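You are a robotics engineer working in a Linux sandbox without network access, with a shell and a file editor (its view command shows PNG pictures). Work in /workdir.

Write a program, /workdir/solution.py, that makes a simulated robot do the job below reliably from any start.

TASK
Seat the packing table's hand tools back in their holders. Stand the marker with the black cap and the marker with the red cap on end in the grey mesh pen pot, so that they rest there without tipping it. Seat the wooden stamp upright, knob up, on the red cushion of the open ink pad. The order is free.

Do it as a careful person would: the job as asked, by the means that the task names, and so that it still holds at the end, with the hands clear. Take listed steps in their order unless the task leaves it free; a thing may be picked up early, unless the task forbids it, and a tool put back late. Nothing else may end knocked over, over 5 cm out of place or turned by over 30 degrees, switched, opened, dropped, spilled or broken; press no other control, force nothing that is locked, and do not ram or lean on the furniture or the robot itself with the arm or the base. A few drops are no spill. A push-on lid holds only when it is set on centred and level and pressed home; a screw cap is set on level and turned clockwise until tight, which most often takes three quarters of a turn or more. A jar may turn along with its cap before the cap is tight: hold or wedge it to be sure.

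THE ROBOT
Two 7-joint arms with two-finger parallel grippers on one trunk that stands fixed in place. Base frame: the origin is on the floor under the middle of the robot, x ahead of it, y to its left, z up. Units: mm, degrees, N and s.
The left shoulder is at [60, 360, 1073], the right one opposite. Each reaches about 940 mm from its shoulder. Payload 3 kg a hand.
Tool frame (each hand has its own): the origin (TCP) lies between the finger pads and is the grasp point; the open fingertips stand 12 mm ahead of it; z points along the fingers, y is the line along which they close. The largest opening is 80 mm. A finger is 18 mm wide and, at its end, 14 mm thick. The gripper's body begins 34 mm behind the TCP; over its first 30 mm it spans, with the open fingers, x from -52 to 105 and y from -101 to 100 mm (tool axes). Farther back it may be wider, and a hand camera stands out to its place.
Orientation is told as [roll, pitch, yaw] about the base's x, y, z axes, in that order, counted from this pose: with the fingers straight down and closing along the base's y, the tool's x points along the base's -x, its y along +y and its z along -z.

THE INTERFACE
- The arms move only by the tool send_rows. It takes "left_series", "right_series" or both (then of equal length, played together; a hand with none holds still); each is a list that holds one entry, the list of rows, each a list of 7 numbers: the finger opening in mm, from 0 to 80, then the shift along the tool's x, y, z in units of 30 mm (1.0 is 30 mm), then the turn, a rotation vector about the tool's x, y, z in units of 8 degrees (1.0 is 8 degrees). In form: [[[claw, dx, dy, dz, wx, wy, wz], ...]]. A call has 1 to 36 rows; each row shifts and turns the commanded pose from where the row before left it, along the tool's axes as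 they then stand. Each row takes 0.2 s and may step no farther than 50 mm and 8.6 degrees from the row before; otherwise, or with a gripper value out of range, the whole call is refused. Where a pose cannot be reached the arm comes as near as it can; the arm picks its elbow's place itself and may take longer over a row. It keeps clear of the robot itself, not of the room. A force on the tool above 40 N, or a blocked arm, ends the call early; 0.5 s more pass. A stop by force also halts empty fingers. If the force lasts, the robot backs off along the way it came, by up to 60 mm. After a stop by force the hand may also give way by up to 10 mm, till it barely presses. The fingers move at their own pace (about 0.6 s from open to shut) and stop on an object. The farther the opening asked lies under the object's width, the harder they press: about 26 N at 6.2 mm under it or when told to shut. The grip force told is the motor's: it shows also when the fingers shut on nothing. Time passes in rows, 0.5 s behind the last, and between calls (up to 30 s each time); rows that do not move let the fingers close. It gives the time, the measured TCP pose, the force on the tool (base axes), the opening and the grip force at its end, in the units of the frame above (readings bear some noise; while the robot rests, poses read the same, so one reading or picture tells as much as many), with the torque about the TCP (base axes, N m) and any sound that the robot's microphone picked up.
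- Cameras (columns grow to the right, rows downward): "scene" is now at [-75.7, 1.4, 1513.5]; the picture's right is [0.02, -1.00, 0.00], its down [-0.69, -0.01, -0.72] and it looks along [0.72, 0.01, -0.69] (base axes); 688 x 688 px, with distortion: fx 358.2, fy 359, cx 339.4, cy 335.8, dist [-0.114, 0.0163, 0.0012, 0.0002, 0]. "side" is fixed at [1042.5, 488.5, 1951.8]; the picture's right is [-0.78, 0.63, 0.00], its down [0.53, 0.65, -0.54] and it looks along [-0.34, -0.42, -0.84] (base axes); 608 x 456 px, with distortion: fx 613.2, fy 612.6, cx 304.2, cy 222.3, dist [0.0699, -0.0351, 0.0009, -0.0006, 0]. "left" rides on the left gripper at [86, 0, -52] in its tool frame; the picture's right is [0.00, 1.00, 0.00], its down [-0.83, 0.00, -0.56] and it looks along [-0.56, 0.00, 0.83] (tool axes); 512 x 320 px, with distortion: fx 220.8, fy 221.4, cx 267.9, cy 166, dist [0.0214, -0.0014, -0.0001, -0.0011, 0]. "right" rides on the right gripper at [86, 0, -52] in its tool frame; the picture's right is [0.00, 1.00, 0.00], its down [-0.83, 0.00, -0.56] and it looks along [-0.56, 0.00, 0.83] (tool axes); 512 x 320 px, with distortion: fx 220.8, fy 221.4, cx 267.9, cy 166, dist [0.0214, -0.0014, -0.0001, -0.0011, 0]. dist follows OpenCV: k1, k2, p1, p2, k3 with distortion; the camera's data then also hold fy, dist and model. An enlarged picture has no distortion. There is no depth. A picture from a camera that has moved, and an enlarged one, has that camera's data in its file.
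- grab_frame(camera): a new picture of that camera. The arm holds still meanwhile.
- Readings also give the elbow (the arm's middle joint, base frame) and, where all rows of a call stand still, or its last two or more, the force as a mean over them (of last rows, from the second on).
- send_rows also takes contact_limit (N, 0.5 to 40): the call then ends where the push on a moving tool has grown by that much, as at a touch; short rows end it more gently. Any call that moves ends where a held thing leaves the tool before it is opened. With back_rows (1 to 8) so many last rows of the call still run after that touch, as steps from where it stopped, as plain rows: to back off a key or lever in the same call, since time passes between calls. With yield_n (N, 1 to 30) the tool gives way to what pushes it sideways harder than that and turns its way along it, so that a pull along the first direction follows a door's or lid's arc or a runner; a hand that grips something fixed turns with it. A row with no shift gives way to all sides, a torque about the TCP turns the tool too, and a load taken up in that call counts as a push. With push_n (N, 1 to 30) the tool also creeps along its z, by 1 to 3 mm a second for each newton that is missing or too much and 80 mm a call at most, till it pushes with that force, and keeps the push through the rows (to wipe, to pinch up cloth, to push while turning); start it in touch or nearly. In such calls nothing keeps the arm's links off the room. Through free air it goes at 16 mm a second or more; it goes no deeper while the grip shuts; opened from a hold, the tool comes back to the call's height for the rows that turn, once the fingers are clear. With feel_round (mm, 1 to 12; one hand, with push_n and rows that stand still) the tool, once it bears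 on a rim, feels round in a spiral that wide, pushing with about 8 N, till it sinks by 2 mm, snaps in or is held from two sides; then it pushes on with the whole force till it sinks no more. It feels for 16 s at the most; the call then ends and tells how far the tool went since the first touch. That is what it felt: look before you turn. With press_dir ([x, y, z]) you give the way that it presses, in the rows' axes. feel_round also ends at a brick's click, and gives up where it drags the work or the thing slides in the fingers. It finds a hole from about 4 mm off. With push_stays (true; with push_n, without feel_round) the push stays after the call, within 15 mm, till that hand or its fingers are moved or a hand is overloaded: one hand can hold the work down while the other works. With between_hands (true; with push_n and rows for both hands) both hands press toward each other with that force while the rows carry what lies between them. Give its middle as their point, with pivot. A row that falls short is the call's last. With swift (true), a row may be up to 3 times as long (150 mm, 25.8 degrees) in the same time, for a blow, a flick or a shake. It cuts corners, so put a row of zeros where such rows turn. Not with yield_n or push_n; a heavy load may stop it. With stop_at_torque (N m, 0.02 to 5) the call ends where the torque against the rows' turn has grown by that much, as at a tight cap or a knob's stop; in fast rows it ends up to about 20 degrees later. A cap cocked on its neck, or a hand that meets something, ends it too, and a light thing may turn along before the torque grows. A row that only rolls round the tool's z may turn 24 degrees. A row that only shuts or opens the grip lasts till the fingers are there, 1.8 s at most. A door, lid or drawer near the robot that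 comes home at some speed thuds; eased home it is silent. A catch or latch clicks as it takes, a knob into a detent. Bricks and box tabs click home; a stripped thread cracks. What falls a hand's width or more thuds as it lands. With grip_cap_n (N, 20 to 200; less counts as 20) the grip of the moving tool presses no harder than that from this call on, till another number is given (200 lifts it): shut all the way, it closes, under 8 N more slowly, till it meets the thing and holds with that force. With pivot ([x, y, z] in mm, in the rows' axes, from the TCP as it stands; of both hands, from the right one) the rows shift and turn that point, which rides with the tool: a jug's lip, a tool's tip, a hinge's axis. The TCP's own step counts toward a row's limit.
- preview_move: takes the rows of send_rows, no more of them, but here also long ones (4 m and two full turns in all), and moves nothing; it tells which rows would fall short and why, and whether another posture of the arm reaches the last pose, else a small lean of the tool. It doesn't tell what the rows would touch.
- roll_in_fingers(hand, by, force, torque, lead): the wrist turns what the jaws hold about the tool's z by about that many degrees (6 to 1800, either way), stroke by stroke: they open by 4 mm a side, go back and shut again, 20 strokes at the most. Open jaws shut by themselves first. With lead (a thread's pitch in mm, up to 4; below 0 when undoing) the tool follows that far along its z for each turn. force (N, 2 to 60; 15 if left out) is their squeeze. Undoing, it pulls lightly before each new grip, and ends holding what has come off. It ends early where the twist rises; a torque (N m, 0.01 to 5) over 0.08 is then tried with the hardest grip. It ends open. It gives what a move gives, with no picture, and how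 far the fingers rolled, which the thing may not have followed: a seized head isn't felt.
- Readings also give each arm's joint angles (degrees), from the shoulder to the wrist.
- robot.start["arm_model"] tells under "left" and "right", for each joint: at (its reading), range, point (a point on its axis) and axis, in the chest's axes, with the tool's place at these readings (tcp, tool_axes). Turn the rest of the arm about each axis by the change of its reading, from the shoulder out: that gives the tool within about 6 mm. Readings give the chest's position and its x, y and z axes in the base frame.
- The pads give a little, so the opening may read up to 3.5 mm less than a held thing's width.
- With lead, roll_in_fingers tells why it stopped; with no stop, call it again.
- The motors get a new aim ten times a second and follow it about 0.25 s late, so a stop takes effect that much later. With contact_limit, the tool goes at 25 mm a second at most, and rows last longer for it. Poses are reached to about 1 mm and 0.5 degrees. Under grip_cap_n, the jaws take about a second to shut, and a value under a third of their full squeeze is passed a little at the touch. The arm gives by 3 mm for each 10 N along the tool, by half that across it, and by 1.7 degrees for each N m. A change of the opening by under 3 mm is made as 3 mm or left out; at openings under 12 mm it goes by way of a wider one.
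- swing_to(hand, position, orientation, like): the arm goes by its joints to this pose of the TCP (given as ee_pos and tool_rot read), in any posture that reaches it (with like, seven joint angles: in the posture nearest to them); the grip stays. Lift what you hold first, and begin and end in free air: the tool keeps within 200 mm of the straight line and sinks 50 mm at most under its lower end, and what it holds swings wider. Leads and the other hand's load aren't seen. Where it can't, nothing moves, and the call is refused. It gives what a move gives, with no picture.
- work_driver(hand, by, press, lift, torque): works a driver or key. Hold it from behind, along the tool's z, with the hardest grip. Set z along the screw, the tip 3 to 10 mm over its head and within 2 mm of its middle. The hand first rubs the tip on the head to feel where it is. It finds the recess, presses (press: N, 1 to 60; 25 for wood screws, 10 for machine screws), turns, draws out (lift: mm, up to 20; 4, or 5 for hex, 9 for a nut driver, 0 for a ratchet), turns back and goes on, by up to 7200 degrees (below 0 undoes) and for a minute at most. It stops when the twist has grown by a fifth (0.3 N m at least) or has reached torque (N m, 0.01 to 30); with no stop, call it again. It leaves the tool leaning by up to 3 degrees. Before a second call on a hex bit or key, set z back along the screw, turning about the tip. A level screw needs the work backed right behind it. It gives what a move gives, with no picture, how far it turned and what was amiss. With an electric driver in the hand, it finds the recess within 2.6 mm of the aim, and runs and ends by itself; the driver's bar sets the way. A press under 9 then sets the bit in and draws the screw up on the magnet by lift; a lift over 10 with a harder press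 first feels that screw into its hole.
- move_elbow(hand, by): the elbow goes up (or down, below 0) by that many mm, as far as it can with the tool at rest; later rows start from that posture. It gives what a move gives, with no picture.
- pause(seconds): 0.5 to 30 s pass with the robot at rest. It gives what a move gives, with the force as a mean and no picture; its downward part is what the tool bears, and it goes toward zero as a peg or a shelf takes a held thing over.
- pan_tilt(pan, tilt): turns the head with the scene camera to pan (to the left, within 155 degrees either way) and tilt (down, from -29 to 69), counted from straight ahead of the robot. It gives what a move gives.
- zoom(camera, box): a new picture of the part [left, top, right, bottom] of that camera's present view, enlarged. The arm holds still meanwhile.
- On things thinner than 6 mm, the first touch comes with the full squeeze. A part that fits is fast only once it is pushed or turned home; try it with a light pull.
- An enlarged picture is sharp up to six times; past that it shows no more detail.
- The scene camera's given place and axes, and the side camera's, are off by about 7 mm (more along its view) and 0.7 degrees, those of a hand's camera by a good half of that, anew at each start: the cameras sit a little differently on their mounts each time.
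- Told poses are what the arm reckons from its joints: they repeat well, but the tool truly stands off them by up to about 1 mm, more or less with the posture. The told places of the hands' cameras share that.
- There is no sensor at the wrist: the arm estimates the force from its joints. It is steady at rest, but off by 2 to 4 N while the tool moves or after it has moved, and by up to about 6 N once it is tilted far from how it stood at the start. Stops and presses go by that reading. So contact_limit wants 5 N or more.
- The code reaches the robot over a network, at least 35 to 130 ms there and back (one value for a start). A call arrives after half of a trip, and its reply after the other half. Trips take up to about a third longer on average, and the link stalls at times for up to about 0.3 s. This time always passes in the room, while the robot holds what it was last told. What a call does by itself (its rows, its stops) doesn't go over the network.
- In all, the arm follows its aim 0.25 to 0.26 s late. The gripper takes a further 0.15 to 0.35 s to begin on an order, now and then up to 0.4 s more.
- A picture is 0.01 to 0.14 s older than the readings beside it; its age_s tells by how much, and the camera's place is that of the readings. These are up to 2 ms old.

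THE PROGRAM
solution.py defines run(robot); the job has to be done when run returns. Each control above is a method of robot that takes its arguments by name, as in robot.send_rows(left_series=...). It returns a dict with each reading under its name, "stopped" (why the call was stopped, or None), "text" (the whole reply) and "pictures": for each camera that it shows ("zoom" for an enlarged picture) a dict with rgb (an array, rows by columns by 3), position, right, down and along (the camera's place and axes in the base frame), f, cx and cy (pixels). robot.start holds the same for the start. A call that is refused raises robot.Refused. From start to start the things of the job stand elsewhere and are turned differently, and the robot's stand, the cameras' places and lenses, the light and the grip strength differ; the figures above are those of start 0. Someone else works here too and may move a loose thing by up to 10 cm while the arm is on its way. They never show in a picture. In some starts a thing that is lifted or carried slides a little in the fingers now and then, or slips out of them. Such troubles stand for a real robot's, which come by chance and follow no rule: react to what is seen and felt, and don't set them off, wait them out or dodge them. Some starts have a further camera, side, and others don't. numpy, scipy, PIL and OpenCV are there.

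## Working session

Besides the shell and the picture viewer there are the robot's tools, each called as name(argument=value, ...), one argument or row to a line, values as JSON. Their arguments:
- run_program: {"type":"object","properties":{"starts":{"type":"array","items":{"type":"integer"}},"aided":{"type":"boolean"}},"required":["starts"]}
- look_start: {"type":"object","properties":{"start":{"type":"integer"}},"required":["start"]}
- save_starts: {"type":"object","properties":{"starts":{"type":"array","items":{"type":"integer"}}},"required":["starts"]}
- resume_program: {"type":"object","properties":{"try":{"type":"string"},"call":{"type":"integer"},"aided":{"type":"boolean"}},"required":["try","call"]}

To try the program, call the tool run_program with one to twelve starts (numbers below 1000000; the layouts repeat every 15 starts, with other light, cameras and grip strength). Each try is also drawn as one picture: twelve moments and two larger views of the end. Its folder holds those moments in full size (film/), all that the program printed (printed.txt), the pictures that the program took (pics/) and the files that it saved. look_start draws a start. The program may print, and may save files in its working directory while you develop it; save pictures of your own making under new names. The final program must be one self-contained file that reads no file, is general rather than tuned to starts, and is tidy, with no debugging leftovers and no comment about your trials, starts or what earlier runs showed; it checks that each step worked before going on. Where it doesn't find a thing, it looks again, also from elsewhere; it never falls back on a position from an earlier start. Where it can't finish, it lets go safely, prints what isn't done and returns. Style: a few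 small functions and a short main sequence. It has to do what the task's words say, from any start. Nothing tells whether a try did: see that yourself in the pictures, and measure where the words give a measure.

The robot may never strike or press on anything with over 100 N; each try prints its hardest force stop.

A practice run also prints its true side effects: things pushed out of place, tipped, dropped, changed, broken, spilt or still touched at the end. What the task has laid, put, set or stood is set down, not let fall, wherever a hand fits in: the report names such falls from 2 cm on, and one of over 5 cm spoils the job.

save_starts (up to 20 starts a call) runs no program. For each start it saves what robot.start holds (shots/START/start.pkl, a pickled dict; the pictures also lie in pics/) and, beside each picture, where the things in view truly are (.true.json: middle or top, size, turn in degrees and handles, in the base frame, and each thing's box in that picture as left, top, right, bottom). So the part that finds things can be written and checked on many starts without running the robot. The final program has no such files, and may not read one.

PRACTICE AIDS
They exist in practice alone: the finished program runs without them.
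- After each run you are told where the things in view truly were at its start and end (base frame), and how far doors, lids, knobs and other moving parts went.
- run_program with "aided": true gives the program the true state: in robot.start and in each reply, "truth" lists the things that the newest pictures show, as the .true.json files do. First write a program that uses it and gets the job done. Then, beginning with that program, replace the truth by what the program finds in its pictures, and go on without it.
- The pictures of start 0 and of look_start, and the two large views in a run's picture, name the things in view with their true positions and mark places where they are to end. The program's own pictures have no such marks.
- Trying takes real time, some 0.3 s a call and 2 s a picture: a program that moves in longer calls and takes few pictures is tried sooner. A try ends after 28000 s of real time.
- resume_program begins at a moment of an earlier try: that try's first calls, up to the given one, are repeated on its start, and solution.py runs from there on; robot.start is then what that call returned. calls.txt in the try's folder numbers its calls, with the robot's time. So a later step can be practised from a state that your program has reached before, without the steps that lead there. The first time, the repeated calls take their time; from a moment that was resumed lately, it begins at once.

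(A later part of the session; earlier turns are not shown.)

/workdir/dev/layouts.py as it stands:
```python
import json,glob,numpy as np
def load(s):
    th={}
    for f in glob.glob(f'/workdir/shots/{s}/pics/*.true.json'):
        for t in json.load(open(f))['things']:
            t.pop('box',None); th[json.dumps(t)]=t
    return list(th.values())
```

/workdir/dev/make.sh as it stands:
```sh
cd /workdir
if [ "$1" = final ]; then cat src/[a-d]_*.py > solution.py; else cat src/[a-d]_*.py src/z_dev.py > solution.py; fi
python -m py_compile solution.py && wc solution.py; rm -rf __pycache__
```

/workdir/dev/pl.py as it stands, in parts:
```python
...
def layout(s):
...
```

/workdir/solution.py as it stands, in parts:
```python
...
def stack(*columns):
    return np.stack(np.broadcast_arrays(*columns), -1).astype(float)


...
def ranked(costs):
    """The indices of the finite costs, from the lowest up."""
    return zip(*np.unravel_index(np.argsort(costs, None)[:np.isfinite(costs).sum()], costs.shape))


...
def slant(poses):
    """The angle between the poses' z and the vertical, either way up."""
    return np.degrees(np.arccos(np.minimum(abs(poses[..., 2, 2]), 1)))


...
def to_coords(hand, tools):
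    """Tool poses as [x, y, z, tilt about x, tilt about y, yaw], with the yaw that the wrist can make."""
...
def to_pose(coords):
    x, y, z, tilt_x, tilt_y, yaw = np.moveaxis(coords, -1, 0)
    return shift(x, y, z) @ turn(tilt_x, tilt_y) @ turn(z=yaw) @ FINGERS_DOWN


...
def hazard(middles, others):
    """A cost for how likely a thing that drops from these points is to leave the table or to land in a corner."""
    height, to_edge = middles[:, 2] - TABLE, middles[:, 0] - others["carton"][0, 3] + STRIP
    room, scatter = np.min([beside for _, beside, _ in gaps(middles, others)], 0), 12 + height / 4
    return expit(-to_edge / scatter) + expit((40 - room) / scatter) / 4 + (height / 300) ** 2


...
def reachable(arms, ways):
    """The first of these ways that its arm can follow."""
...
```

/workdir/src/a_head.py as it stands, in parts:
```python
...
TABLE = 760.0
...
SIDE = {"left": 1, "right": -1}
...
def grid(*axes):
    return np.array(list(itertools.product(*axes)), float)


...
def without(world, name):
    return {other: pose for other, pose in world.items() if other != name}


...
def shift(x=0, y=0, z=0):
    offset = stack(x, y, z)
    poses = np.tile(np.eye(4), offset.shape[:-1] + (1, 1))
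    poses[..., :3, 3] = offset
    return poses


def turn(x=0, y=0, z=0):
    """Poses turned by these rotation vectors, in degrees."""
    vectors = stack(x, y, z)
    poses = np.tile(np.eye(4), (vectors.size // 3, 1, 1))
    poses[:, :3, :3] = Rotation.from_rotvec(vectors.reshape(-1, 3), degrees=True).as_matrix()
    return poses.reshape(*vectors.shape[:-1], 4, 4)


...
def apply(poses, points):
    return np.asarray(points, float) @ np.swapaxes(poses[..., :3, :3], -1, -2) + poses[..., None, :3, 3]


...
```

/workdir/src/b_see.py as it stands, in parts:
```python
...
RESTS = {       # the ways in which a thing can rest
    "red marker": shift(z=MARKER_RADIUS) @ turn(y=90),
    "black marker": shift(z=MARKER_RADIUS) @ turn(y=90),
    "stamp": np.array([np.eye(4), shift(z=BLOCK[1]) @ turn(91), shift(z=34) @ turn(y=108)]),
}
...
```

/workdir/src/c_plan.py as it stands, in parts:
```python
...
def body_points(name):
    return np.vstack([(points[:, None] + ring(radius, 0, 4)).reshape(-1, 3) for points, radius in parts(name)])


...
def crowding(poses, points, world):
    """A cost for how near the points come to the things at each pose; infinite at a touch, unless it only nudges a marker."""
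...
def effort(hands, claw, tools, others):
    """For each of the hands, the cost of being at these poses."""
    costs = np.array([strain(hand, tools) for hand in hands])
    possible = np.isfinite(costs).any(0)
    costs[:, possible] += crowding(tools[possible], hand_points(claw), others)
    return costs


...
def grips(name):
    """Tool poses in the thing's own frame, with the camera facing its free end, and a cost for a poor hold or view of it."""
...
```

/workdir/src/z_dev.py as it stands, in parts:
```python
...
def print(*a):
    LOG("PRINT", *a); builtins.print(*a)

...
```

run_program(
  starts=[1,3,4,5],
  aided=true,
)

```text
start 1: the program ran to its end; ended at 318 s after 193 calls; force stops 0; side effects: none; picture: runs/016_start1/film.png
truly, at the start (base frame, mm): marker pen middle [754.0, 178.0, 769.0], turned -169.0 degrees; pen pot top [853.0, 55.0, 764.0], turned -2.0 degrees; marker pen middle [718.0, -151.0, 769.0], turned 153.0 degrees; inspection stamp middle [838.0, -307.0, 798.0], turned -95.0 degrees; ink pad top [694.0, 279.0, 774.0], turned -81.0 degrees; ink pad middle [730.0, 285.0, 768.0], turned -81.0 degrees; pen pot middle [853.0, 55.0, 809.0], turned -2.0 degrees
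truly, at the end (base frame, mm): marker pen middle [870.0, 54.0, 831.0], turned -26.0 degrees; pen pot top [853.0, 55.0, 764.0], turned -2.0 degrees; marker pen middle [841.0, 61.0, 831.0], turned -7.0 degrees; inspection stamp middle [691.0, 276.0, 812.0], turned -83.0 degrees; ink pad top [695.0, 280.0, 774.0], turned -81.0 degrees
truly, parts that move: top drawer slides from 0 (shut) to 315 (open) mm: 0 at the start, 0 to 0 on the way, 0 at the end; second drawer slides from 0 (shut) to 315 (open) mm: 0 at the start, 0 to 0 on the way, 0 at the end; check scale tare button slides from 0 (shut) to 2 (open) mm: -0 at the start, -0 to -0 on the way, -0 at the end
black marker left seat; red marker left nudge; stamp right lay; stamp left nudge; stamp left seat; red marker left seat; Done: both markers stand in the pot and the stamp sits on the pad.

start 3: the program ran to its end; ended at 320 s after 198 calls; force stops 0; side effects: none; picture: runs/016_start3/film.png
truly, at the start (base frame, mm): marker pen middle [654.0, 78.0, 769.0], turned 18.0 degrees; pen pot top [667.0, -18.0, 764.0], turned 82.0 degrees; marker pen middle [615.0, -293.0, 769.0], turned -98.0 degrees; inspection stamp middle [802.0, -442.0, 798.0], turned 165.0 degrees; ink pad top [675.0, 225.0, 774.0], turned -38.0 degrees; ink pad middle [697.0, 254.0, 768.0], turned -38.0 degrees; pen pot middle [667.0, -18.0, 809.0], turned 82.0 degrees
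truly, at the end (base frame, mm): marker pen middle [686.0, -24.0, 831.0], turned 109.0 degrees; pen pot top [667.0, -18.0, 764.0], turned 82.0 degrees; marker pen middle [653.0, -21.0, 831.0], turned -144.0 degrees; inspection stamp middle [670.0, 223.0, 812.0], turned 141.0 degrees; ink pad top [675.0, 225.0, 774.0], turned -38.0 degrees
truly, parts that move: top drawer slides from 0 (shut) to 315 (open) mm: 0 at the start, 0 to 0 on the way, 0 at the end; second drawer slides from 0 (shut) to 315 (open) mm: 0 at the start, 0 to 0 on the way, 0 at the end; check scale tare button slides from 0 (shut) to 2 (open) mm: -0 at the start, -0 to -0 on the way, -0 at the end
black marker right seat; red marker right nudge; stamp right seat; red marker right seat; Looking again: the red marker slipped out
red marker right lay; red marker left seat; Done: both markers stand in the pot and the stamp sits on the pad.

start 4: the program ran to its end; ended at 354 s after 209 calls; force stops 0; side effects: none; picture: runs/016_start4/film.png
truly, at the start (base frame, mm): marker pen middle [587.0, 105.0, 769.0], turned -109.0 degrees; pen pot top [746.0, -188.0, 764.0], turned 160.0 degrees; marker pen middle [602.0, -156.0, 769.0], turned 2.0 degrees; inspection stamp middle [573.0, -353.0, 798.0], turned -71.0 degrees; ink pad top [707.0, 267.0, 774.0], turned 85.0 degrees; pen pot middle [746.0, -188.0, 809.0], turned 160.0 degrees; ink pad middle [671.0, 270.0, 768.0], turned 85.0 degrees; blue and white tea cup middle [916.0, 143.0, 794.0], turned 51.0 degrees; blue and white tea cup middle [918.0, 243.0, 794.0], turned 25.0 degrees; gold label sticker middle [845.0, 365.0, 760.0], turned -90.0 degrees; blue and white tea cup middle [908.0, 48.0, 794.0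], turned -52.0 degrees; shipping box middle [925.0, -330.0, 825.0], turned -90.0 degrees; gold label sticker middle [845.0, 405.0, 760.0], turned -90.0 degrees
truly, at the end (base frame, mm): marker pen middle [734.0, -182.0, 831.0], turned 118.0 degrees; pen pot top [746.0, -188.0, 764.0], turned 160.0 degrees; marker pen middle [764.0, -187.0, 831.0], turned -19.0 degrees; inspection stamp middle [710.0, 271.0, 812.0], turned -94.0 degrees; ink pad top [707.0, 267.0, 774.0], turned 85.0 degrees
truly, parts that move: check scale tare button slides from 0 (shut) to 2 (open) mm: -0 at the start, -0 to -0 on the way, -0 at the end; top drawer slides from 0 (shut) to 315 (open) mm: 0 at the start, 0 to 0 on the way, 0 at the end
stamp right lay; red marker right nudge; black marker right nudge; stamp left nudge; stamp left seat; red marker right seat; black marker left seat; Done: both markers stand in the pot and the stamp sits on the pad.

start 5: the program ran to its end; ended at 282 s after 180 calls; force stops 0; side effects: none; picture: runs/016_start5/film.png
truly, at the start (base frame, mm): marker pen middle [726.0, 147.0, 769.0], turned 171.0 degrees; pen pot top [665.0, -289.0, 764.0], turned 96.0 degrees; marker pen middle [691.0, -389.0, 769.0], turned 176.0 degrees; inspection stamp middle [595.0, -446.0, 798.0], turned 17.0 degrees; ink pad top [619.0, 246.0, 774.0], turned -25.0 degrees; pen pot middle [665.0, -289.0, 809.0], turned 96.0 degrees; ink pad middle [634.0, 279.0, 768.0], turned -25.0 degrees; blue and white tea cup middle [916.0, 143.0, 794.0], turned 51.0 degrees; blue and white tea cup middle [908.0, 48.0, 794.0], turned -52.0 degrees; blue and white tea cup middle [918.0, 243.0, 794.0], turned 25.0 degrees; blue and white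 tea cup middle [906.0, -49.0, 794.0], turned 3.0 degrees
truly, at the end (base frame, mm): marker pen middle [684.0, -290.0, 831.0], turned 139.0 degrees; pen pot top [665.0, -289.0, 764.0], turned 96.0 degrees; marker pen middle [652.0, -283.0, 831.0], turned -16.0 degrees; inspection stamp middle [618.0, 244.0, 812.0], turned -21.0 degrees; ink pad top [619.0, 246.0, 774.0], turned -25.0 degrees; pen pot middle [665.0, -289.0, 809.0], turned 96.0 degrees
truly, parts that move: top drawer slides from 0 (shut) to 315 (open) mm: 0 at the start, 0 to 0 on the way, 0 at the end; second drawer slides from 0 (shut) to 315 (open) mm: 0 at the start, 0 to 0 on the way, 0 at the end; check scale tare button slides from 0 (shut) to 2 (open) mm: -0 at the start, -0 to -0 on the way, -0 at the end
black marker right seat; red marker right nudge; stamp right seat; red marker right lay; red marker right seat; Done: both markers stand in the pot and the stamp sits on the pad.
```

```bash
cd /workdir; for s in 1 4 3; do echo == $s; grep -E "STEP|SURVEY|stopped|PRINT" runs/016_start$s/log.txt | sed -E "s/'carton': \([^)]*\), 'pad': \([^)]*\), //" | cut -c1-250; done; python dev/slips.py '016*'
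```

```text
== 1
SURVEY {'pot': ([860.0, 47.0, 809.0], 0), 'stamp': ([837.0, -317.0, 798.0], 0), 'red marker': ([718.0, -160.0, 769.0], 90), 'black marker': ([761.0, 172.0, 769.0], 90)} real 36
SURVEY {'pot': ([855.0, 54.0, 809.0], 0), 'stamp': ([832.0, -308.0, 798.0], 0), 'red marker': ([715.0, -153.0, 769.0], 90), 'black marker': ([754.0, 177.0, 769.0], 90)} real 65
PRINT STEP black marker left final [ 706.  168.  776.    8.  -44. -170.] [865.  57. 880. -23. -39. -30.]
   send_rows left 10 6 t 90.6 [864.6, 56.1, 884.0] [1.8, -44.2, -30.9] w 19.3 [ -7.  68.  38.  67. -63.  15.  23.] stopped in row 6 (left hand): the force on the tool changed by as much as was asked; the c 
SURVEY {'pot': ([855.0, 54.0, 809.0], 0), 'stamp': ([832.0, -308.0, 798.0], 0), 'red marker': ([715.0, -153.0, 769.0], 90), 'black marker': ([871.0, 54.0, 832.0], 0)} real 102
PRINT STEP red marker left nudge [ 619. -148.  778.  -19.   -7. -162.] [ 679. -117.  778.  -19.   -7. -162.]
SURVEY {'pot': ([855.0, 54.0, 809.0], 0), 'stamp': ([832.0, -308.0, 798.0], 0), 'red marker': ([728.0, -157.0, 769.0], 90), 'black marker': ([871.0, 54.0, 832.0], 0)} real 132
PRINT STEP stamp right relay [ 831. -308.  803.    5.  -30.    9.] [740.  -0. 803.   8. -29.  15.]
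   send_rows right 10 6 t 167.6 [736.5, 0.3, 798.9] [-2.1, -28.5, 7.1] w 13.9 [ 47.  55. -21.  90.   4.  13.  28.] stopped in row 6 (right hand): the force on the tool changed by as much as was asked; the  
SURVEY {'pot': ([855.0, 54.0, 809.0], 0), 'stamp': ([737.0, -2.0, 798.0], 0), 'red marker': ([728.0, -157.0, 769.0], 90), 'black marker': ([871.0, 54.0, 832.0], 0)} real 165
PRINT STEP stamp left nudge [ 691.   10.  780.  -15.  -31. -184.] [ 733.   -1.  780.  -15.  -31. -184.]
SURVEY {'pot': ([854.0, 54.0, 809.0], 0), 'stamp': ([760.0, -6.0, 798.0], 0), 'red marker': ([728.0, -157.0, 769.0], 90), 'black marker': ([871.0, 54.0, 832.0], 0)} real 192
PRINT STEP stamp left final [758.  -5. 803.  13. -27.  25.] [692. 279. 817.   4. -30.   9.]
   send_rows left 10 6 t 245.4 [689.7, 274.6, 813.9] [0.5, -26.9, 40.1] w 15.1 [ -9.  36.  19. 113. -70.  32. 106.] stopped in row 7 (left hand): the force on the tool changed by as much as was asked; the c 
SURVEY {'pot': ([854.0, 54.0, 809.0], 0), 'stamp': ([693.0, 277.0, 809.0], 0), 'red marker': ([728.0, -157.0, 769.0], 90), 'black marker': ([871.0, 54.0, 832.0], 0)} real 230
PRINT STEP red marker left final [ 701. -117.  776.  -19.  -41. -206.] [832.  56. 880. -12. -43. -15.]
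   send_rows left 10 6 t 300.3 [834.2, 62.5, 884.2] [1.5, -45.3, -16.0] w 19.4 [ 32.  54. -12.  85.   8.  -2.   5.] stopped in row 6 (left hand): the force on the tool changed by as much as was asked; the c 
SURVEY {'pot': ([854.0, 53.0, 809.0], 0), 'stamp': ([689.0, 276.0, 812.0], 0), 'red marker': ([840.0, 61.0, 832.0], 0), 'black marker': ([876.0, 49.0, 832.0], 0)} real 277
PRINT Done: both markers stand in the pot and the stamp sits on the pad.
== 4
SURVEY {'pot': ([731.0, -179.0, 809.0], 0), 'stamp': ([554.0, -345.0, 798.0], 0), 'red marker': ([584.0, -145.0, 769.0], 90), 'black marker': ([569.0, 117.0, 769.0], 90)} real 38
SURVEY {'pot': ([749.0, -190.0, 809.0], 0), 'stamp': ([571.0, -353.0, 798.0], 0), 'red marker': ([602.0, -156.0, 769.0], 90), 'black marker': ([590.0, 104.0, 769.0], 90)} real 66
PRINT STEP stamp right relay [ 571. -352.  803.  -12.   -9.  -55.] [679. -39. 803. -11. -11. -45.]
   send_rows right 10 6 t 87.2 [676.7, -36.7, 804.3] [-1.9, -22.0, -47.8] w 15.0 [  7.  52.  31.  89. -58.  57. 114.] stopped in row 5 (right hand): the force on the tool changed by as much as was asked; the  
SURVEY {'pot': ([749.0, -190.0, 809.0], 0), 'stamp': ([679.0, -44.0, 798.0], 0), 'red marker': ([603.0, -156.0, 769.0], 90), 'black marker': ([589.0, 103.0, 769.0], 90)} real 100
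PRINT STEP red marker right nudge [ 512. -192.  777.   -8.   -9.   32.] [ 544. -159.  777.   -8.   -9.   32.]
SURVEY {'pot': ([749.0, -190.0, 809.0], 0), 'stamp': ([679.0, -44.0, 798.0], 0), 'red marker': ([619.0, -151.0, 769.0], 90), 'black marker': ([590.0, 104.0, 769.0], 90)} real 132
PRINT STEP black marker right nudge [537.  95. 777.   9. -13. 159.] [626.  76. 777.   9. -13. 159.]
   send_rows right 10 8 t 154.5 [617.2, 77.5, 776.4] [-13.1, 8.8, 158.6] w 0.0 [  26.   48.   12.   98.  -25.   20. -104.] stopped in row 10 (right hand): the force on the tool changed by as much as was asked; the 
SURVEY {'pot': ([749.0, -190.0, 809.0], 0), 'stamp': ([679.0, -44.0, 798.0], 0), 'red marker': ([618.0, -151.0, 769.0], 90), 'black marker': ([647.0, 88.0, 769.0], 90)} real 158
PRINT STEP stamp left nudge [ 638.  -69.  777.   10.   -6. -103.] [ 706.  -27.  777.   10.   -6. -103.]
SURVEY {'pot': ([749.0, -190.0, 809.0], 0), 'stamp': ([730.0, -5.0, 798.0], 0), 'red marker': ([618.0, -151.0, 769.0], 90), 'black marker': ([647.0, 88.0, 769.0], 90)} real 189
PRINT STEP stamp left final [729.  -5. 803.  -9. -12. -35.] [710. 267. 817. -14.  -6. -65.]
   send_rows left 10 6 t 233.0 [710.1, 270.7, 815.8] [-0.1, -14.2, -93.1] w 15.1 [-27.  46.  35. 102. -16.  40. -81.] stopped in row 6 (left hand): the force on the tool changed by as much as was asked; the c 
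SURVEY {'pot': ([749.0, -190.0, 809.0], 0), 'stamp': ([712.0, 270.0, 812.0], 0), 'red marker': ([619.0, -151.0, 769.0], 90), 'black marker': ([647.0, 88.0, 769.0], 90)} real 225
PRINT STEP red marker right final [ 570. -146.  776.  -27.  -36.  144.] [ 759. -188.  880.  -12.  -43.  -15.]
   send_rows right 10 6 t 282.8 [756.2, -187.4, 882.6] [-1.1, -45.4, -13.8] w 16.0 [ -21.   44.   41.  104. -106.   39.  106.] stopped in row 6 (right hand): the force on the tool changed by as much as was asked; the  
SURVEY {'pot': ([749.0, -190.0, 809.0], 0), 'stamp': ([712.0, 270.0, 812.0], 0), 'red marker': ([762.0, -190.0, 831.0], 2), 'black marker': ([647.0, 88.0, 769.0], 90)} real 269
PRINT STEP black marker left final [ 632.   42.  776.   30.  -34. -138.] [ 729. -178.  880.  -23.  -39.  -30.]
   send_rows left 10 6 t 336.0 [730.3, -179.6, 890.3] [-2.0, -43.2, -28.8] w 17.1 [ 13.  67.  39.  66. -81.  25.  55.] stopped in row 5 (left hand): the force on the tool changed by as much as was asked; the c 
SURVEY {'pot': ([749.0, -190.0, 809.0], 0), 'stamp': ([713.0, 271.0, 812.0], 0), 'red marker': ([766.0, -198.0, 831.0], 0), 'black marker': ([733.0, -184.0, 833.0], 0)} real 312
PRINT Done: both markers stand in the pot and the stamp sits on the pad.
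== 3
SURVEY {'pot': ([658.0, -21.0, 809.0], 0), 'stamp': ([782.0, -437.0, 798.0], 0), 'red marker': ([604.0, -292.0, 769.0], 90), 'black marker': ([644.0, 74.0, 769.0], 90)} real 39
SURVEY {'pot': ([668.0, -19.0, 809.0], 0), 'stamp': ([800.0, -442.0, 798.0], 0), 'red marker': ([616.0, -294.0, 769.0], 90), 'black marker': ([653.0, 78.0, 769.0], 90)} real 67
PRINT STEP black marker right final [607.  63. 776. -10. -44. 168.] [687. -25. 880.  39.  22. 120.]
   send_rows right 10 6 t 91.7 [688.8, -26.7, 882.6] [-0.8, -43.0, 120.4] w 15.6 [-25.  76.  69.  80. -26.  64. -89.] stopped in row 6 (right hand): the force on the tool changed by as much as was asked; the  
SURVEY {'pot': ([668.0, -19.0, 809.0], 0), 'stamp': ([800.0, -441.0, 798.0], 0), 'red marker': ([616.0, -294.0, 769.0], 90), 'black marker': ([687.0, -24.0, 830.0], 0)} real 107
PRINT STEP red marker right nudge [ 572. -308.  776.    4.    2.   -7.] [ 653. -270.  776.    4.    2.   -7.]
SURVEY {'pot': ([668.0, -19.0, 809.0], 0), 'stamp': ([800.0, -441.0, 798.0], 0), 'red marker': ([664.0, -297.0, 769.0], 90), 'black marker': ([687.0, -24.0, 830.0], 0)} real 136
PRINT STEP stamp right final [ 799. -442.  803.   15.  -26.   29.] [671. 224. 817.   4. -30.   7.]
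   send_rows right 10 6 t 173.2 [669.0, 223.8, 815.5] [3.5, -28.7, 6.8] w 15.6 [ 69.  74. -40.  60.  32.  32.  31.] stopped in row 7 (right hand): the force on the tool changed by as much as was asked; the  
SURVEY {'pot': ([668.0, -19.0, 809.0], 0), 'stamp': ([669.0, 222.0, 810.0], 0), 'red marker': ([664.0, -297.0, 769.0], 90), 'black marker': ([687.0, -24.0, 830.0], 0)} real 178
PRINT STEP red marker right final [ 651. -344.  776.   43.  -12. -106.] [650.  -6. 880. -32. -32. -45.]
   send_rows right 29  t 212.5 [721.1, -232.2, 877.8] [23.0, -1.5, -74.9] w 0.0 [ 27.  31. -14. 115.  26.  13.  66.] stopped in row 14 (right hand): the held thing left the tool; the commanded pose is now th 
PRINT Looking again: the red marker slipped out
SURVEY {'pot': ([668.0, -19.0, 809.0], 0), 'stamp': ([669.0, 222.0, 810.0], 0), 'red marker': ([744.0, -224.0, 769.0], 90), 'black marker': ([687.0, -24.0, 830.0], 0)} real 215
PRINT STEP red marker right relay [ 742. -273.  775.  -18.   -9.  118.] [ 700. -264.  775.  -10.  -17.  150.]
   send_rows right 10 6 t 253.4 [699.3, -264.5, 774.8] [-0.1, 20.2, 149.9] w 17.0 [  0.  41.   7. 110. -53.  20. -96.] stopped in row 6 (right hand): the force on the tool changed by as much as was asked; the  
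SURVEY {'pot': ([668.0, -19.0, 809.0], 0), 'stamp': ([669.0, 222.0, 810.0], 0), 'red marker': ([656.0, -241.0, 768.0], 90), 'black marker': ([687.0, -24.0, 830.0], 0)} real 243
PRINT STEP red marker left final [ 613. -217.  775.    1.  -45. -179.] [647. -11. 880.   0. -45.   0.]
   send_rows left 10 6 t 302.2 [644.1, -20.3, 885.1] [0.4, -46.3, -0.6] w 15.9 [  10.   36.   27.  108. -101.   35.  114.] stopped in row 5 (left hand): the force on the tool changed by as much as was asked; the c 
SURVEY {'pot': ([668.0, -19.0, 809.0], 0), 'stamp': ([669.0, 222.0, 810.0], 0), 'red marker': ([651.0, -21.0, 832.0], 0), 'black marker': ([686.0, -21.0, 830.0], 0)} real 286
PRINT Done: both markers stand in the pot and the stamp sits on the pad.
016_start1 no slips in 4
016_start3
  ok   black marker final w 15.9 pitch 45 dt 18.6
  ok   stamp        final w 15.9 pitch -30 dt 17.5
  SLIP red marker   final w 17.2 pitch 45 dt 3.7 row 14/29 from [ 649. -346.  776.] at [ 721. -232.  878.] -> ([744.0, -224.0, 769.0], 90)
  ok   red marker   relay w 17.0 pitch 20 dt 8.0
  ok   red marker   final w 15.9 pitch 45 dt 19.0
016_start4 no slips in 4
016_start5 no slips in 4
```

View /workdir/runs/016_start4/film.png

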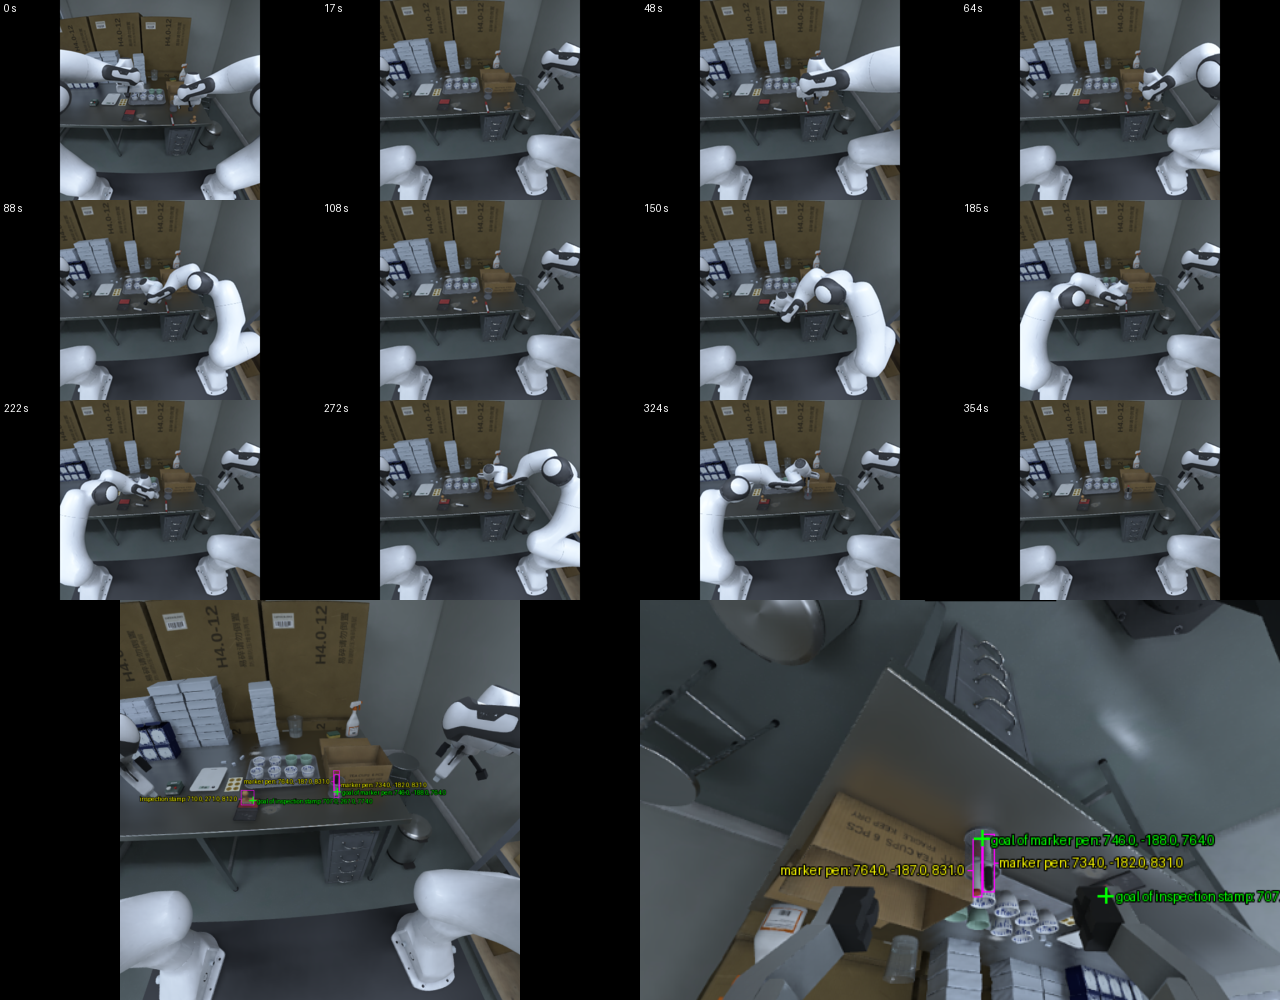

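```bash
cd /workdir; grep -c preview runs/016*/log.txt runs/015*/log.txt; cd dev; cat > /tmp/t.py <<'EOF'
import sys; sys.path.insert(0,'/workdir/dev')
from pl import *
for s in (1,3,4,5):
    world=layout(s)
    others, holds = without(world, "stamp"), grips("stamp")[0]
    x, y, spin = grid(range(-130, -60, 30), range(-240, 241, 40), range(0, 360, 30)).T
    for r in (1,2):
        poses = shift(others["carton"][0, 3] + x, y, TABLE) @ turn(z=spin) @ RESTS['stamp'][r]
        c=crowding(shift(z=2) @ poses, body_points("stamp"), others); print(s,r,(c<1).sum(), apply(RESTS['stamp'][r],body_points('stamp'))[:,2].min().round(1).item(),end=' ')
        poses = poses[c < 1]
        if not len(poses): print(); continue
        picks, places = world["stamp"] @ holds, poses @ holds[:, None]
        a,b=effort(SIDE, 52, picks, others), effort(SIDE, 52, places, others)
        print(np.isfinite(a).sum(),np.nonzero(np.isfinite(b).any((0,2)))[0],np.isfinite(a[...,None]+b).sum())
EOF
python /tmp/t.py
```

```text
runs/016_start1/log.txt:0
runs/016_start3/log.txt:0
runs/016_start4/log.txt:0
runs/016_start5/log.txt:0
runs/015_start20/log.txt:0
runs/015_start22/log.txt:0
runs/015_start23/log.txt:0
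runs/015_start26/log.txt:0
runs/015_start27/log.txt:0
runs/015_start28/log.txt:0
runs/015_start31/log.txt:0
runs/015_start33/log.txt:0
1 1 100 -2.4 11 [ 74  75 105 106 107 114 115 116] 0
1 2 112 -1.6 11 [ 96  97  98 112 113] 0
3 1 207 -2.4 10 [ 74  75 105 106 107 114 115 116] 0
3 2 240 -1.6 10 [ 96  97  98 112 113] 0
4 1 174 -2.4 40 [ 74  75 105 106 107 114 115 116] 0
4 2 200 -1.6 40 [ 96  97  98 112 113] 0
5 1 216 -2.4 39 [ 74  75 105 106 107 114 115 116] 0
5 2 239 -1.6 39 [ 96  97  98 112 113] 0
```

```bash
cd /workdir/dev; cat > exp_tip.py <<'EOF'


# ---- EXPERIMENT: tip the stamp over before its first grip and once more when it waits upright
_next, TIPS = next_step, []
def next_step(arms, world, used):
    step = _next(arms, world, used)
    if step and step[0] == "stamp" and slant(world["stamp"]) < 10 and len(TIPS) < 2:
        pose, others = world["stamp"], without(world, "stamp")
        way, tx, ty, yaw = grid((90, 270) if TIPS else (90, 270, 0, 180), (-20, 0, 20), (-30, -15, 0), range(0, 360, 30)).T
        along = (pose @ turn(z=way))[:, :3, 0]
        tools = to_pose(stack(*pose[:2, 3], TABLE + 70, tx, ty, yaw))
        starts, ends = (shift(*(mm * along.T)) @ tools for mm in (-45, 35))
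        lands = pose[:3, 3] + 60 * along + [0, 0, 15]
        costs = effort(SIDE, 0, starts, world) + effort(SIDE, 0, ends, others) + 100 * hazard(lands, others)
        ways = ((list(SIDE)[h], to_coords(list(SIDE)[h], starts[i]), to_coords(list(SIDE)[h], ends[i]), "nudge") for h, i in ranked(costs))
        if way := reachable(arms, ways):
            TIPS.append(0)
            return "stamp", *way
    return step
EOF
cd ..; sh dev/make.sh; cat dev/exp_tip.py >> solution.py
```

```text
  975  6260 48838 solution.py
```

run_program(
  starts=[0,6,7,8,9,10],
  aided=true,
)

```text
start 0: the program ran to its end; ended at 369 s after 218 calls; force stops 0; side effects: stamp tipped; stamp on the floor; picture: runs/017_start0/film.png
truly, at the start (base frame, mm): marker pen middle [626.0, -64.0, 769.0], turned 105.0 degrees; pen pot top [730.0, 57.0, 764.0], turned -12.0 degrees; marker pen middle [737.0, -243.0, 769.0], turned -15.0 degrees; inspection stamp middle [783.0, -481.0, 798.0], turned -147.0 degrees; ink pad top [674.0, 253.0, 774.0], turned -92.0 degrees; pen pot middle [730.0, 57.0, 809.0], turned -12.0 degrees; ink pad middle [710.0, 252.0, 768.0], turned -92.0 degrees
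truly, at the end (base frame, mm): marker pen middle [747.0, 59.0, 831.0], turned -17.0 degrees; pen pot top [730.0, 57.0, 764.0], turned -12.0 degrees; marker pen middle [714.0, 58.0, 831.0], turned -22.0 degrees; inspection stamp middle [668.0, -693.0, 16.0], turned 75.0 degrees; ink pad top [674.0, 253.0, 774.0], turned -92.0 degrees
truly, parts that move: top drawer slides from 0 (shut) to 315 (open) mm: 0 at the start, 0 to 0 on the way, 0 at the end; second drawer slides from 0 (shut) to 315 (open) mm: 0 at the start, 0 to 0 on the way, 0 at the end; check scale tare button slides from 0 (shut) to 2 (open) mm: -0 at the start, -0 to -0 on the way, -0 at the end
stamp right nudge; black marker right seat; red marker right seat; Looking again: the red marker slipped out
red marker right seat; stamp right nudge; stamp right nudge; stamp left nudge; Not done: the stamp is not seen in the pad

start 6: the program ran to its end; ended at 676 s after 393 calls; force stops 0; side effects: stamp on the floor; picture: runs/017_start6/film.png
truly, at the start (base frame, mm): marker pen middle [744.0, 25.0, 769.0], turned 41.0 degrees; pen pot top [782.0, -235.0, 764.0], turned 20.0 degrees; marker pen middle [690.0, -83.0, 769.0], turned 23.0 degrees; inspection stamp middle [765.0, -525.0, 798.0], turned -159.0 degrees; ink pad top [654.0, 219.0, 774.0], turned -128.0 degrees; ink pad middle [682.0, 197.0, 768.0], turned -128.0 degrees; pen pot middle [782.0, -235.0, 809.0], turned 20.0 degrees
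truly, at the end (base frame, mm): marker pen middle [774.0, -222.0, 831.0], turned 37.0 degrees; pen pot top [782.0, -235.0, 764.0], turned 20.0 degrees; marker pen middle [793.0, -250.0, 831.0], turned 39.0 degrees; inspection stamp middle [633.0, -591.0, 38.0], turned -29.0 degrees; ink pad top [654.0, 219.0, 774.0], turned -128.0 degrees
truly, parts that move: top drawer slides from 0 (shut) to 315 (open) mm: 0 at the start, 0 to 0 on the way, 0 at the end; second drawer slides from 0 (shut) to 315 (open) mm: 0 at the start, 0 to 0 on the way, 0 at the end; check scale tare button slides from 0 (shut) to 2 (open) mm: -0 at the start, -0 to -0 on the way, -0 at the end
stamp right nudge; red marker right seat; black marker right seat; Looking again: the black marker is not where it was
black marker left lay; black marker right seat; stamp right nudge; stamp right nudge; stamp right nudge; stamp right nudge; stamp right nudge; stamp right nudge; stamp right nudge; stamp right nudge; stamp right nudge; stamp right nudge; stamp left nudge; Not done: the stamp is not seen in the pad

start 7: the program ran to its end; ended at 472 s after 308 calls; force stops 0; side effects: none; picture: runs/017_start7/film.png
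truly, at the start (base frame, mm): marker pen middle [762.0, 40.0, 769.0], turned -154.0 degrees; pen pot top [794.0, -146.0, 764.0], turned -175.0 degrees; marker pen middle [650.0, -184.0, 769.0], turned 30.0 degrees; inspection stamp middle [648.0, -384.0, 798.0], turned -132.0 degrees; ink pad top [661.0, 279.0, 774.0], turned -123.0 degrees; ink pad middle [691.0, 259.0, 768.0], turned -123.0 degrees; pen pot middle [794.0, -146.0, 809.0], turned -175.0 degrees
truly, at the end (base frame, mm): marker pen middle [809.0, -140.0, 831.0], turned -25.0 degrees; pen pot top [794.0, -146.0, 764.0], turned -175.0 degrees; marker pen middle [787.0, -162.0, 831.0], turned 60.0 degrees; inspection stamp middle [656.0, 281.0, 812.0], turned -127.0 degrees; ink pad top [661.0, 278.0, 774.0], turned -123.0 degrees
truly, parts that move: top drawer slides from 0 (shut) to 315 (open) mm: 0 at the start, 0 to 0 on the way, 0 at the end; second drawer slides from 0 (shut) to 315 (open) mm: 0 at the start, 0 to 0 on the way, 0 at the end; check scale tare button slides from 0 (shut) to 2 (open) mm: -0 at the start, -0 to -0 on the way, -0 at the end
stamp right nudge; stamp right lay; stamp left seat; red marker left seat; Looking again: the red marker slipped out
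red marker left seat; Looking again: the red marker slipped out
red marker left seat; Looking again: the red marker slipped out
red marker left seat; Looking again: the red marker slipped out
black marker left seat; red marker right lay; Looking again: the red marker slipped out
red marker left lay; red marker right seat; Done: both markers stand in the pot and the stamp sits on the pad.

start 8: the program ran to its end; ended at 936 s after 546 calls; force stops 0; side effects: stamp tipped; picture: runs/017_start8/film.png
truly, at the start (base frame, mm): marker pen middle [614.0, 71.0, 769.0], turned 98.0 degrees; pen pot top [773.0, -31.0, 764.0], turned 140.0 degrees; marker pen middle [641.0, -168.0, 769.0], turned -21.0 degrees; inspection stamp middle [808.0, -443.0, 798.0], turned 101.0 degrees; ink pad top [736.0, 255.0, 774.0], turned -155.0 degrees; ink pad middle [751.0, 222.0, 768.0], turned -155.0 degrees; pen pot middle [773.0, -31.0, 809.0], turned 140.0 degrees
truly, at the end (base frame, mm): marker pen middle [758.0, -25.0, 831.0], turned -10.0 degrees; pen pot top [773.0, -31.0, 764.0], turned 140.0 degrees; marker pen middle [787.0, -38.0, 831.0], turned 71.0 degrees; inspection stamp middle [723.0, -303.0, 782.0], turned -2.0 degrees; ink pad top [736.0, 255.0, 774.0], turned -155.0 degrees
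truly, parts that move: top drawer slides from 0 (shut) to 315 (open) mm: 0 at the start, 0 to 0 on the way, 0 at the end; second drawer slides from 0 (shut) to 315 (open) mm: 0 at the start, 0 to 0 on the way, 0 at the end
stamp right nudge; red marker right seat; black marker right lay; black marker right seat; stamp right nudge; stamp right nudge; stamp right nudge; stamp right nudge; stamp right nudge; stamp right nudge; stamp right nudge; stamp right nudge; stamp right nudge; stamp right nudge; stamp right nudge; stamp right nudge; stamp right nudge; stamp right nudge; stamp right nudge; stamp right nudge; stamp right nudge; stamp right nudge; stamp right nudge; stamp right nudge; Not done: the stamp is not seen in the pad

start 9: the program ran to its end; ended at 399 s after 298 calls; force stops 0; side effects: stamp tipped; stamp on the floor; picture: runs/017_start9/film.png
truly, at the start (base frame, mm): marker pen middle [671.0, -98.0, 769.0], turned -65.0 degrees; pen pot top [627.0, 42.0, 764.0], turned 6.0 degrees; marker pen middle [685.0, -304.0, 769.0], turned 119.0 degrees; inspection stamp middle [765.0, -482.0, 798.0], turned -117.0 degrees; ink pad top [687.0, 236.0, 774.0], turned 75.0 degrees; pen pot middle [627.0, 42.0, 809.0], turned 6.0 degrees; ink pad middle [652.0, 246.0, 768.0], turned 75.0 degrees
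truly, at the end (base frame, mm): marker pen middle [647.0, 41.0, 831.0], turned -141.0 degrees; pen pot top [627.0, 42.0, 764.0], turned 6.0 degrees; marker pen middle [611.0, 41.0, 831.0], turned 5.0 degrees; inspection stamp middle [417.0, -609.0, 16.0], turned -33.0 degrees; ink pad top [687.0, 236.0, 774.0], turned 75.0 degrees
truly, parts that move: top drawer slides from 0 (shut) to 315 (open) mm: 0 at the start, 0 to 0 on the way, 0 at the end; second drawer slides from 0 (shut) to 315 (open) mm: 0 at the start, 0 to 0 on the way, 0 at the end
stamp right nudge; black marker right lay; black marker left seat; red marker right seat; Not done: the stamp is not seen in the pad

start 10: the program ran to its end; ended at 937 s after 560 calls; force stops 0; side effects: stamp tipped; stamp on the floor; picture: runs/017_start10/film.png
truly, at the start (base frame, mm): marker pen middle [752.0, 64.0, 769.0], turned -19.0 degrees; pen pot top [786.0, -36.0, 764.0], turned -98.0 degrees; marker pen middle [735.0, -319.0, 769.0], turned -91.0 degrees; inspection stamp middle [619.0, -253.0, 798.0], turned 64.0 degrees; ink pad top [703.0, 225.0, 774.0], turned -34.0 degrees; ink pad middle [723.0, 255.0, 768.0], turned -34.0 degrees; pen pot middle [786.0, -36.0, 809.0], turned -98.0 degrees
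truly, at the end (base frame, mm): marker pen middle [799.0, -39.0, 831.0], turned 69.0 degrees; pen pot top [786.0, -36.0, 764.0], turned -98.0 degrees; marker pen middle [769.0, -34.0, 831.0], turned -7.0 degrees; inspection stamp middle [477.0, -579.0, 16.0], turned -89.0 degrees; ink pad top [703.0, 225.0, 774.0], turned -34.0 degrees
truly, parts that move: top drawer slides from 0 (shut) to 315 (open) mm: 0 at the start, 0 to 0 on the way, 0 at the end; second drawer slides from 0 (shut) to 315 (open) mm: 0 at the start, 0 to 0 on the way, 0 at the end
black marker right seat; stamp right nudge; red marker right lay; red marker right seat; stamp right nudge; stamp right nudge; stamp right nudge; stamp right nudge; stamp right nudge; stamp left nudge; stamp right nudge; stamp right nudge; stamp right nudge; stamp right nudge; stamp right nudge; stamp right nudge; stamp right nudge; stamp right nudge; stamp right nudge; stamp right nudge; Not done: the stamp is not seen in the pad
```

```bash
cd /workdir; for s in 0 6 7 8 9 10; do echo == $s; grep -E "STEP stamp|SURVEY|PRINT [LS][oe]" runs/017_start$s/log.txt | sed -E "s/SURVEY.*('stamp': \([^)]*\)).*/   \1/; s/SURVEY.*/   no stamp/" | uniq | cut -c1-150 | head -24; done
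```

```text
== 0
   'stamp': ([797.0, -453.0, 798.0], 0)
   'stamp': ([786.0, -481.0, 798.0], 0)
PRINT STEP stamp right nudge [ 823. -456.  830.  -20.  -30.   30.] [ 757. -501.  830.  -20.  -30.   30.]
   'stamp': ([716.0, -532.0, 782.0], 72)
   'stamp': ([717.0, -532.0, 782.0], 72)
PRINT Looking again: the red marker slipped out
   'stamp': ([717.0, -532.0, 782.0], 72)
PRINT STEP stamp right nudge [ 697. -596.  778.   16.  -15.  -80.] [ 694. -548.  778.   16.  -15.  -80.]
   'stamp': ([719.0, -517.0, 782.0], 72)
PRINT STEP stamp right nudge [ 665. -484.  777.   -7.  -14.  127.] [ 704. -538.  777.   -7.  -14.  127.]
   'stamp': ([857.0, 321.0, 782.0], 72)
PRINT STEP stamp left nudge [ 838.  358.  780.  -21.  -31. -197.] [ 841.  306.  780.  -21.  -31. -197.]
   'stamp': ([956.0, 361.0, 782.0], 72)
== 6
   'stamp': ([748.0, -528.0, 798.0], 0)
   'stamp': ([761.0, -525.0, 798.0], 0)
PRINT STEP stamp right nudge [ 803. -508.  830.  -20.  -15.   30.] [ 729. -539.  830.  -20.  -15.   30.]
   'stamp': ([685.0, -559.0, 782.0], 72)
   'stamp': ([686.0, -559.0, 782.0], 72)
PRINT Looking again: the black marker is not where it was
   'stamp': ([685.0, -558.0, 782.0], 72)
   'stamp': ([686.0, -559.0, 782.0], 72)
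   'stamp': ([685.0, -559.0, 782.0], 72)
PRINT STEP stamp right nudge [ 612. -558.  778.  -15.  -18.   -5.] [ 677. -573.  778.  -15.  -18.   -5.]
   'stamp': ([724.0, -558.0, 782.0], 72)
PRINT STEP stamp right nudge [ 716. -623.  779.   13.  -25.  -86.] [ 701. -568.  779.   13.  -25.  -86.]
   'stamp': ([725.0, -539.0, 782.0], 72)
PRINT STEP stamp right nudge [ 694. -593.  778.   -4.  -24.   73.] [ 700. -541.  778.   -4.  -24.   73.]
   'stamp': ([732.0, -524.0, 782.0], 72)
PRINT STEP stamp right nudge [ 735. -474.  778.  -14.  -19.   82.] [ 725. -533.  778.  -14.  -19.   82.]
   'stamp': ([736.0, -555.0, 782.0], 72)
PRINT STEP stamp right nudge [ 721. -606.  779.   14.  -21.  -70.] [ 714. -537.  779.   14.  -21.  -70.]
   'stamp': ([737.0, -526.0, 782.0], 72)
PRINT STEP stamp right nudge [ 735. -465.  777.  -11.   -6.   74.] [ 717. -508.  777.  -11.   -6.   74.]
   'stamp': ([735.0, -542.0, 782.0], 72)
PRINT STEP stamp right nudge [ 727. -490.  779.  -13.  -22.   82.] [ 712. -542.  779.  -13.  -22.   82.]
   'stamp': ([733.0, -563.0, 782.0], 72)
PRINT STEP stamp right nudge [ 674. -542.  776.   -7.   -6.  125.] [ 712. -573.  776.   -7.   -6.  125.]
== 7
   'stamp': ([652.0, -385.0, 798.0], 0)
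   'stamp': ([645.0, -383.0, 798.0], 0)
PRINT STEP stamp right nudge [ 612. -352.  830.    0.   -0.  -30.] [ 671. -406.  830.    0.   -0.  -30.]
   'stamp': ([689.0, -421.0, 775.0], 89)
PRINT STEP stamp right relay [ 691. -423.  778.    1.    1.  138.] [624. 100. 778.   0.  -1.  30.]
   'stamp': ([627.0, 102.0, 776.0], 89)
PRINT STEP stamp left final [ 623.   99.  779.   24.  -40. -149.] [660. 280. 816. -28. -35. -39.]
   'stamp': ([658.0, 282.0, 811.0], 0)
PRINT Looking again: the red marker slipped out
   'stamp': ([658.0, 282.0, 811.0], 0)
PRINT Looking again: the red marker slipped out
   'stamp': ([658.0, 282.0, 811.0], 0)
PRINT Looking again: the red marker slipped out
   'stamp': ([658.0, 282.0, 811.0], 0)
PRINT Looking again: the red marker slipped out
   'stamp': ([658.0, 282.0, 811.0], 0)
PRINT Looking again: the red marker slipped out
   'stamp': ([658.0, 282.0, 811.0], 0)
== 8
   'stamp': ([824.0, -461.0, 798.0], 0)
   'stamp': ([808.0, -444.0, 798.0], 0)
PRINT STEP stamp right nudge [ 817. -488.  830.   20.  -30.  -30.] [ 802. -409.  830.   20.  -30.  -30.]
   'stamp': ([796.0, -365.0, 782.0], 72)
   'stamp': ([795.0, -365.0, 782.0], 72)
   'stamp': ([796.0, -365.0, 782.0], 72)
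PRINT STEP stamp right nudge [ 805. -306.  779.  -13.  -25.   34.] [ 774. -385.  779.  -13.  -25.   34.]
   'stamp': ([777.0, -410.0, 782.0], 72)
PRINT STEP stamp right nudge [ 788. -362.  778.  -20.   -3.   15.] [ 733. -443.  778.  -20.   -3.   15.]
   'stamp': ([762.0, -457.0, 782.0], 72)
PRINT STEP stamp right nudge [ 738. -527.  777.   17.   -3.   37.] [ 744. -452.  777.   17.   -3.   37.]
   'stamp': ([782.0, -420.0, 782.0], 72)
PRINT STEP stamp right nudge [ 803. -465.  779.   22.  -22.   17.] [ 768. -387.  779.   22.  -22.   17.]
   'stamp': ([774.0, -373.0, 782.0], 72)
PRINT STEP stamp right nudge [ 776. -431.  778.   19.   -8.   20.] [ 749. -385.  778.   19.   -8.   20.]
   'stamp': ([769.0, -355.0, 782.0], 72)
PRINT STEP stamp right nudge [ 745. -405.  779.   15.  -22.  -41.] [ 741. -351.  779.   15.  -22.  -41.]
   'stamp': ([766.0, -334.0, 782.0], 72)
PRINT STEP stamp right nudge [ 778. -287.  778.  -13.  -21.   46.] [ 719. -340.  778.  -13.  -21.   46.]
   'stamp': ([746.0, -363.0, 782.0], 72)
PRINT STEP stamp right nudge [ 755. -412.  779.    9.  -27.  106.] [ 721. -335.  779.    9.  -27.  106.]
   'stamp': ([744.0, -317.0, 782.0], 72)
PRINT STEP stamp right nudge [ 729. -259.  777.   -6.  -13.   80.] [ 725. -357.  777.   -6.  -13.   80.]
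   'stamp': ([750.0, -375.0, 782.0], 72)
== 9
   'stamp': ([748.0, -470.0, 798.0], 0)
   'stamp': ([763.0, -483.0, 798.0], 0)
PRINT STEP stamp right nudge [ 784. -443.  830.    0.  -30.   60.] [ 747. -514.  830.    0.  -30.   60.]
   no stamp
   'stamp': ([900.0, 403.0, 782.0], 72)
   no stamp
   'stamp': ([939.0, 404.0, 782.0], 72)
   no stamp
== 10
   'stamp': ([614.0, -257.0, 798.0], 0)
   'stamp': ([621.0, -253.0, 798.0], 0)
   'stamp': ([620.0, -253.0, 798.0], 0)
PRINT STEP stamp right nudge [ 601. -294.  830.    0.   -0.   60.] [ 635. -222.  830.    0.   -0.   60.]
   'stamp': ([659.0, -176.0, 782.0], 72)
   'stamp': ([659.0, -177.0, 782.0], 72)
PRINT STEP stamp right nudge [ 646. -113.  778.    4.  -20.  -40.] [ 690. -187.  778.    4.  -20.  -40.]
   'stamp': ([695.0, -227.0, 782.0], 72)
PRINT STEP stamp right nudge [ 683. -173.  778.   -9.  -18.  135.] [ 729. -249.  778.   -9.  -18.  135.]
   'stamp': ([733.0, -283.0, 782.0], 72)
PRINT STEP stamp right nudge [ 746. -333.  778.   21.   -2.  144.] [ 723. -289.  778.   21.   -2.  144.]
   'stamp': ([719.0, -264.0, 782.0], 72)
PRINT STEP stamp right nudge [ 744. -306.  779.   30.   -6.  122.] [ 706. -239.  779.   30.   -6.  122.]
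   'stamp': ([692.0, -220.0, 782.0], 72)
PRINT STEP stamp right nudge [ 699. -269.  777.   14.    3.  119.] [ 669. -231.  777.   14.    3.  119.]
   'stamp': ([666.0, -200.0, 782.0], 72)
PRINT STEP stamp left nudge [ 620. -160.  779.  -13.  -21.  -84.] [ 642. -206.  779.  -13.  -21.  -84.]
   'stamp': ([665.0, -199.0, 782.0], 72)
PRINT STEP stamp right nudge [ 651. -151.  778.  -20.   -7.   77.] [ 673. -239.  778.  -20.   -7.   77.]
   'stamp': ([690.0, -260.0, 782.0], 72)
PRINT STEP stamp right nudge [ 656. -227.  777.  -16.    0.  126.] [ 682. -286.  777.  -16.    0.  126.]
   'stamp': ([707.0, -297.0, 782.0], 72)
PRINT STEP stamp right nudge [ 711. -223.  778.  -11.  -22.  -45.] [ 717. -272.  778.  -11.  -22.  -45.]
   'stamp': ([704.0, -325.0, 782.0], 72)
```

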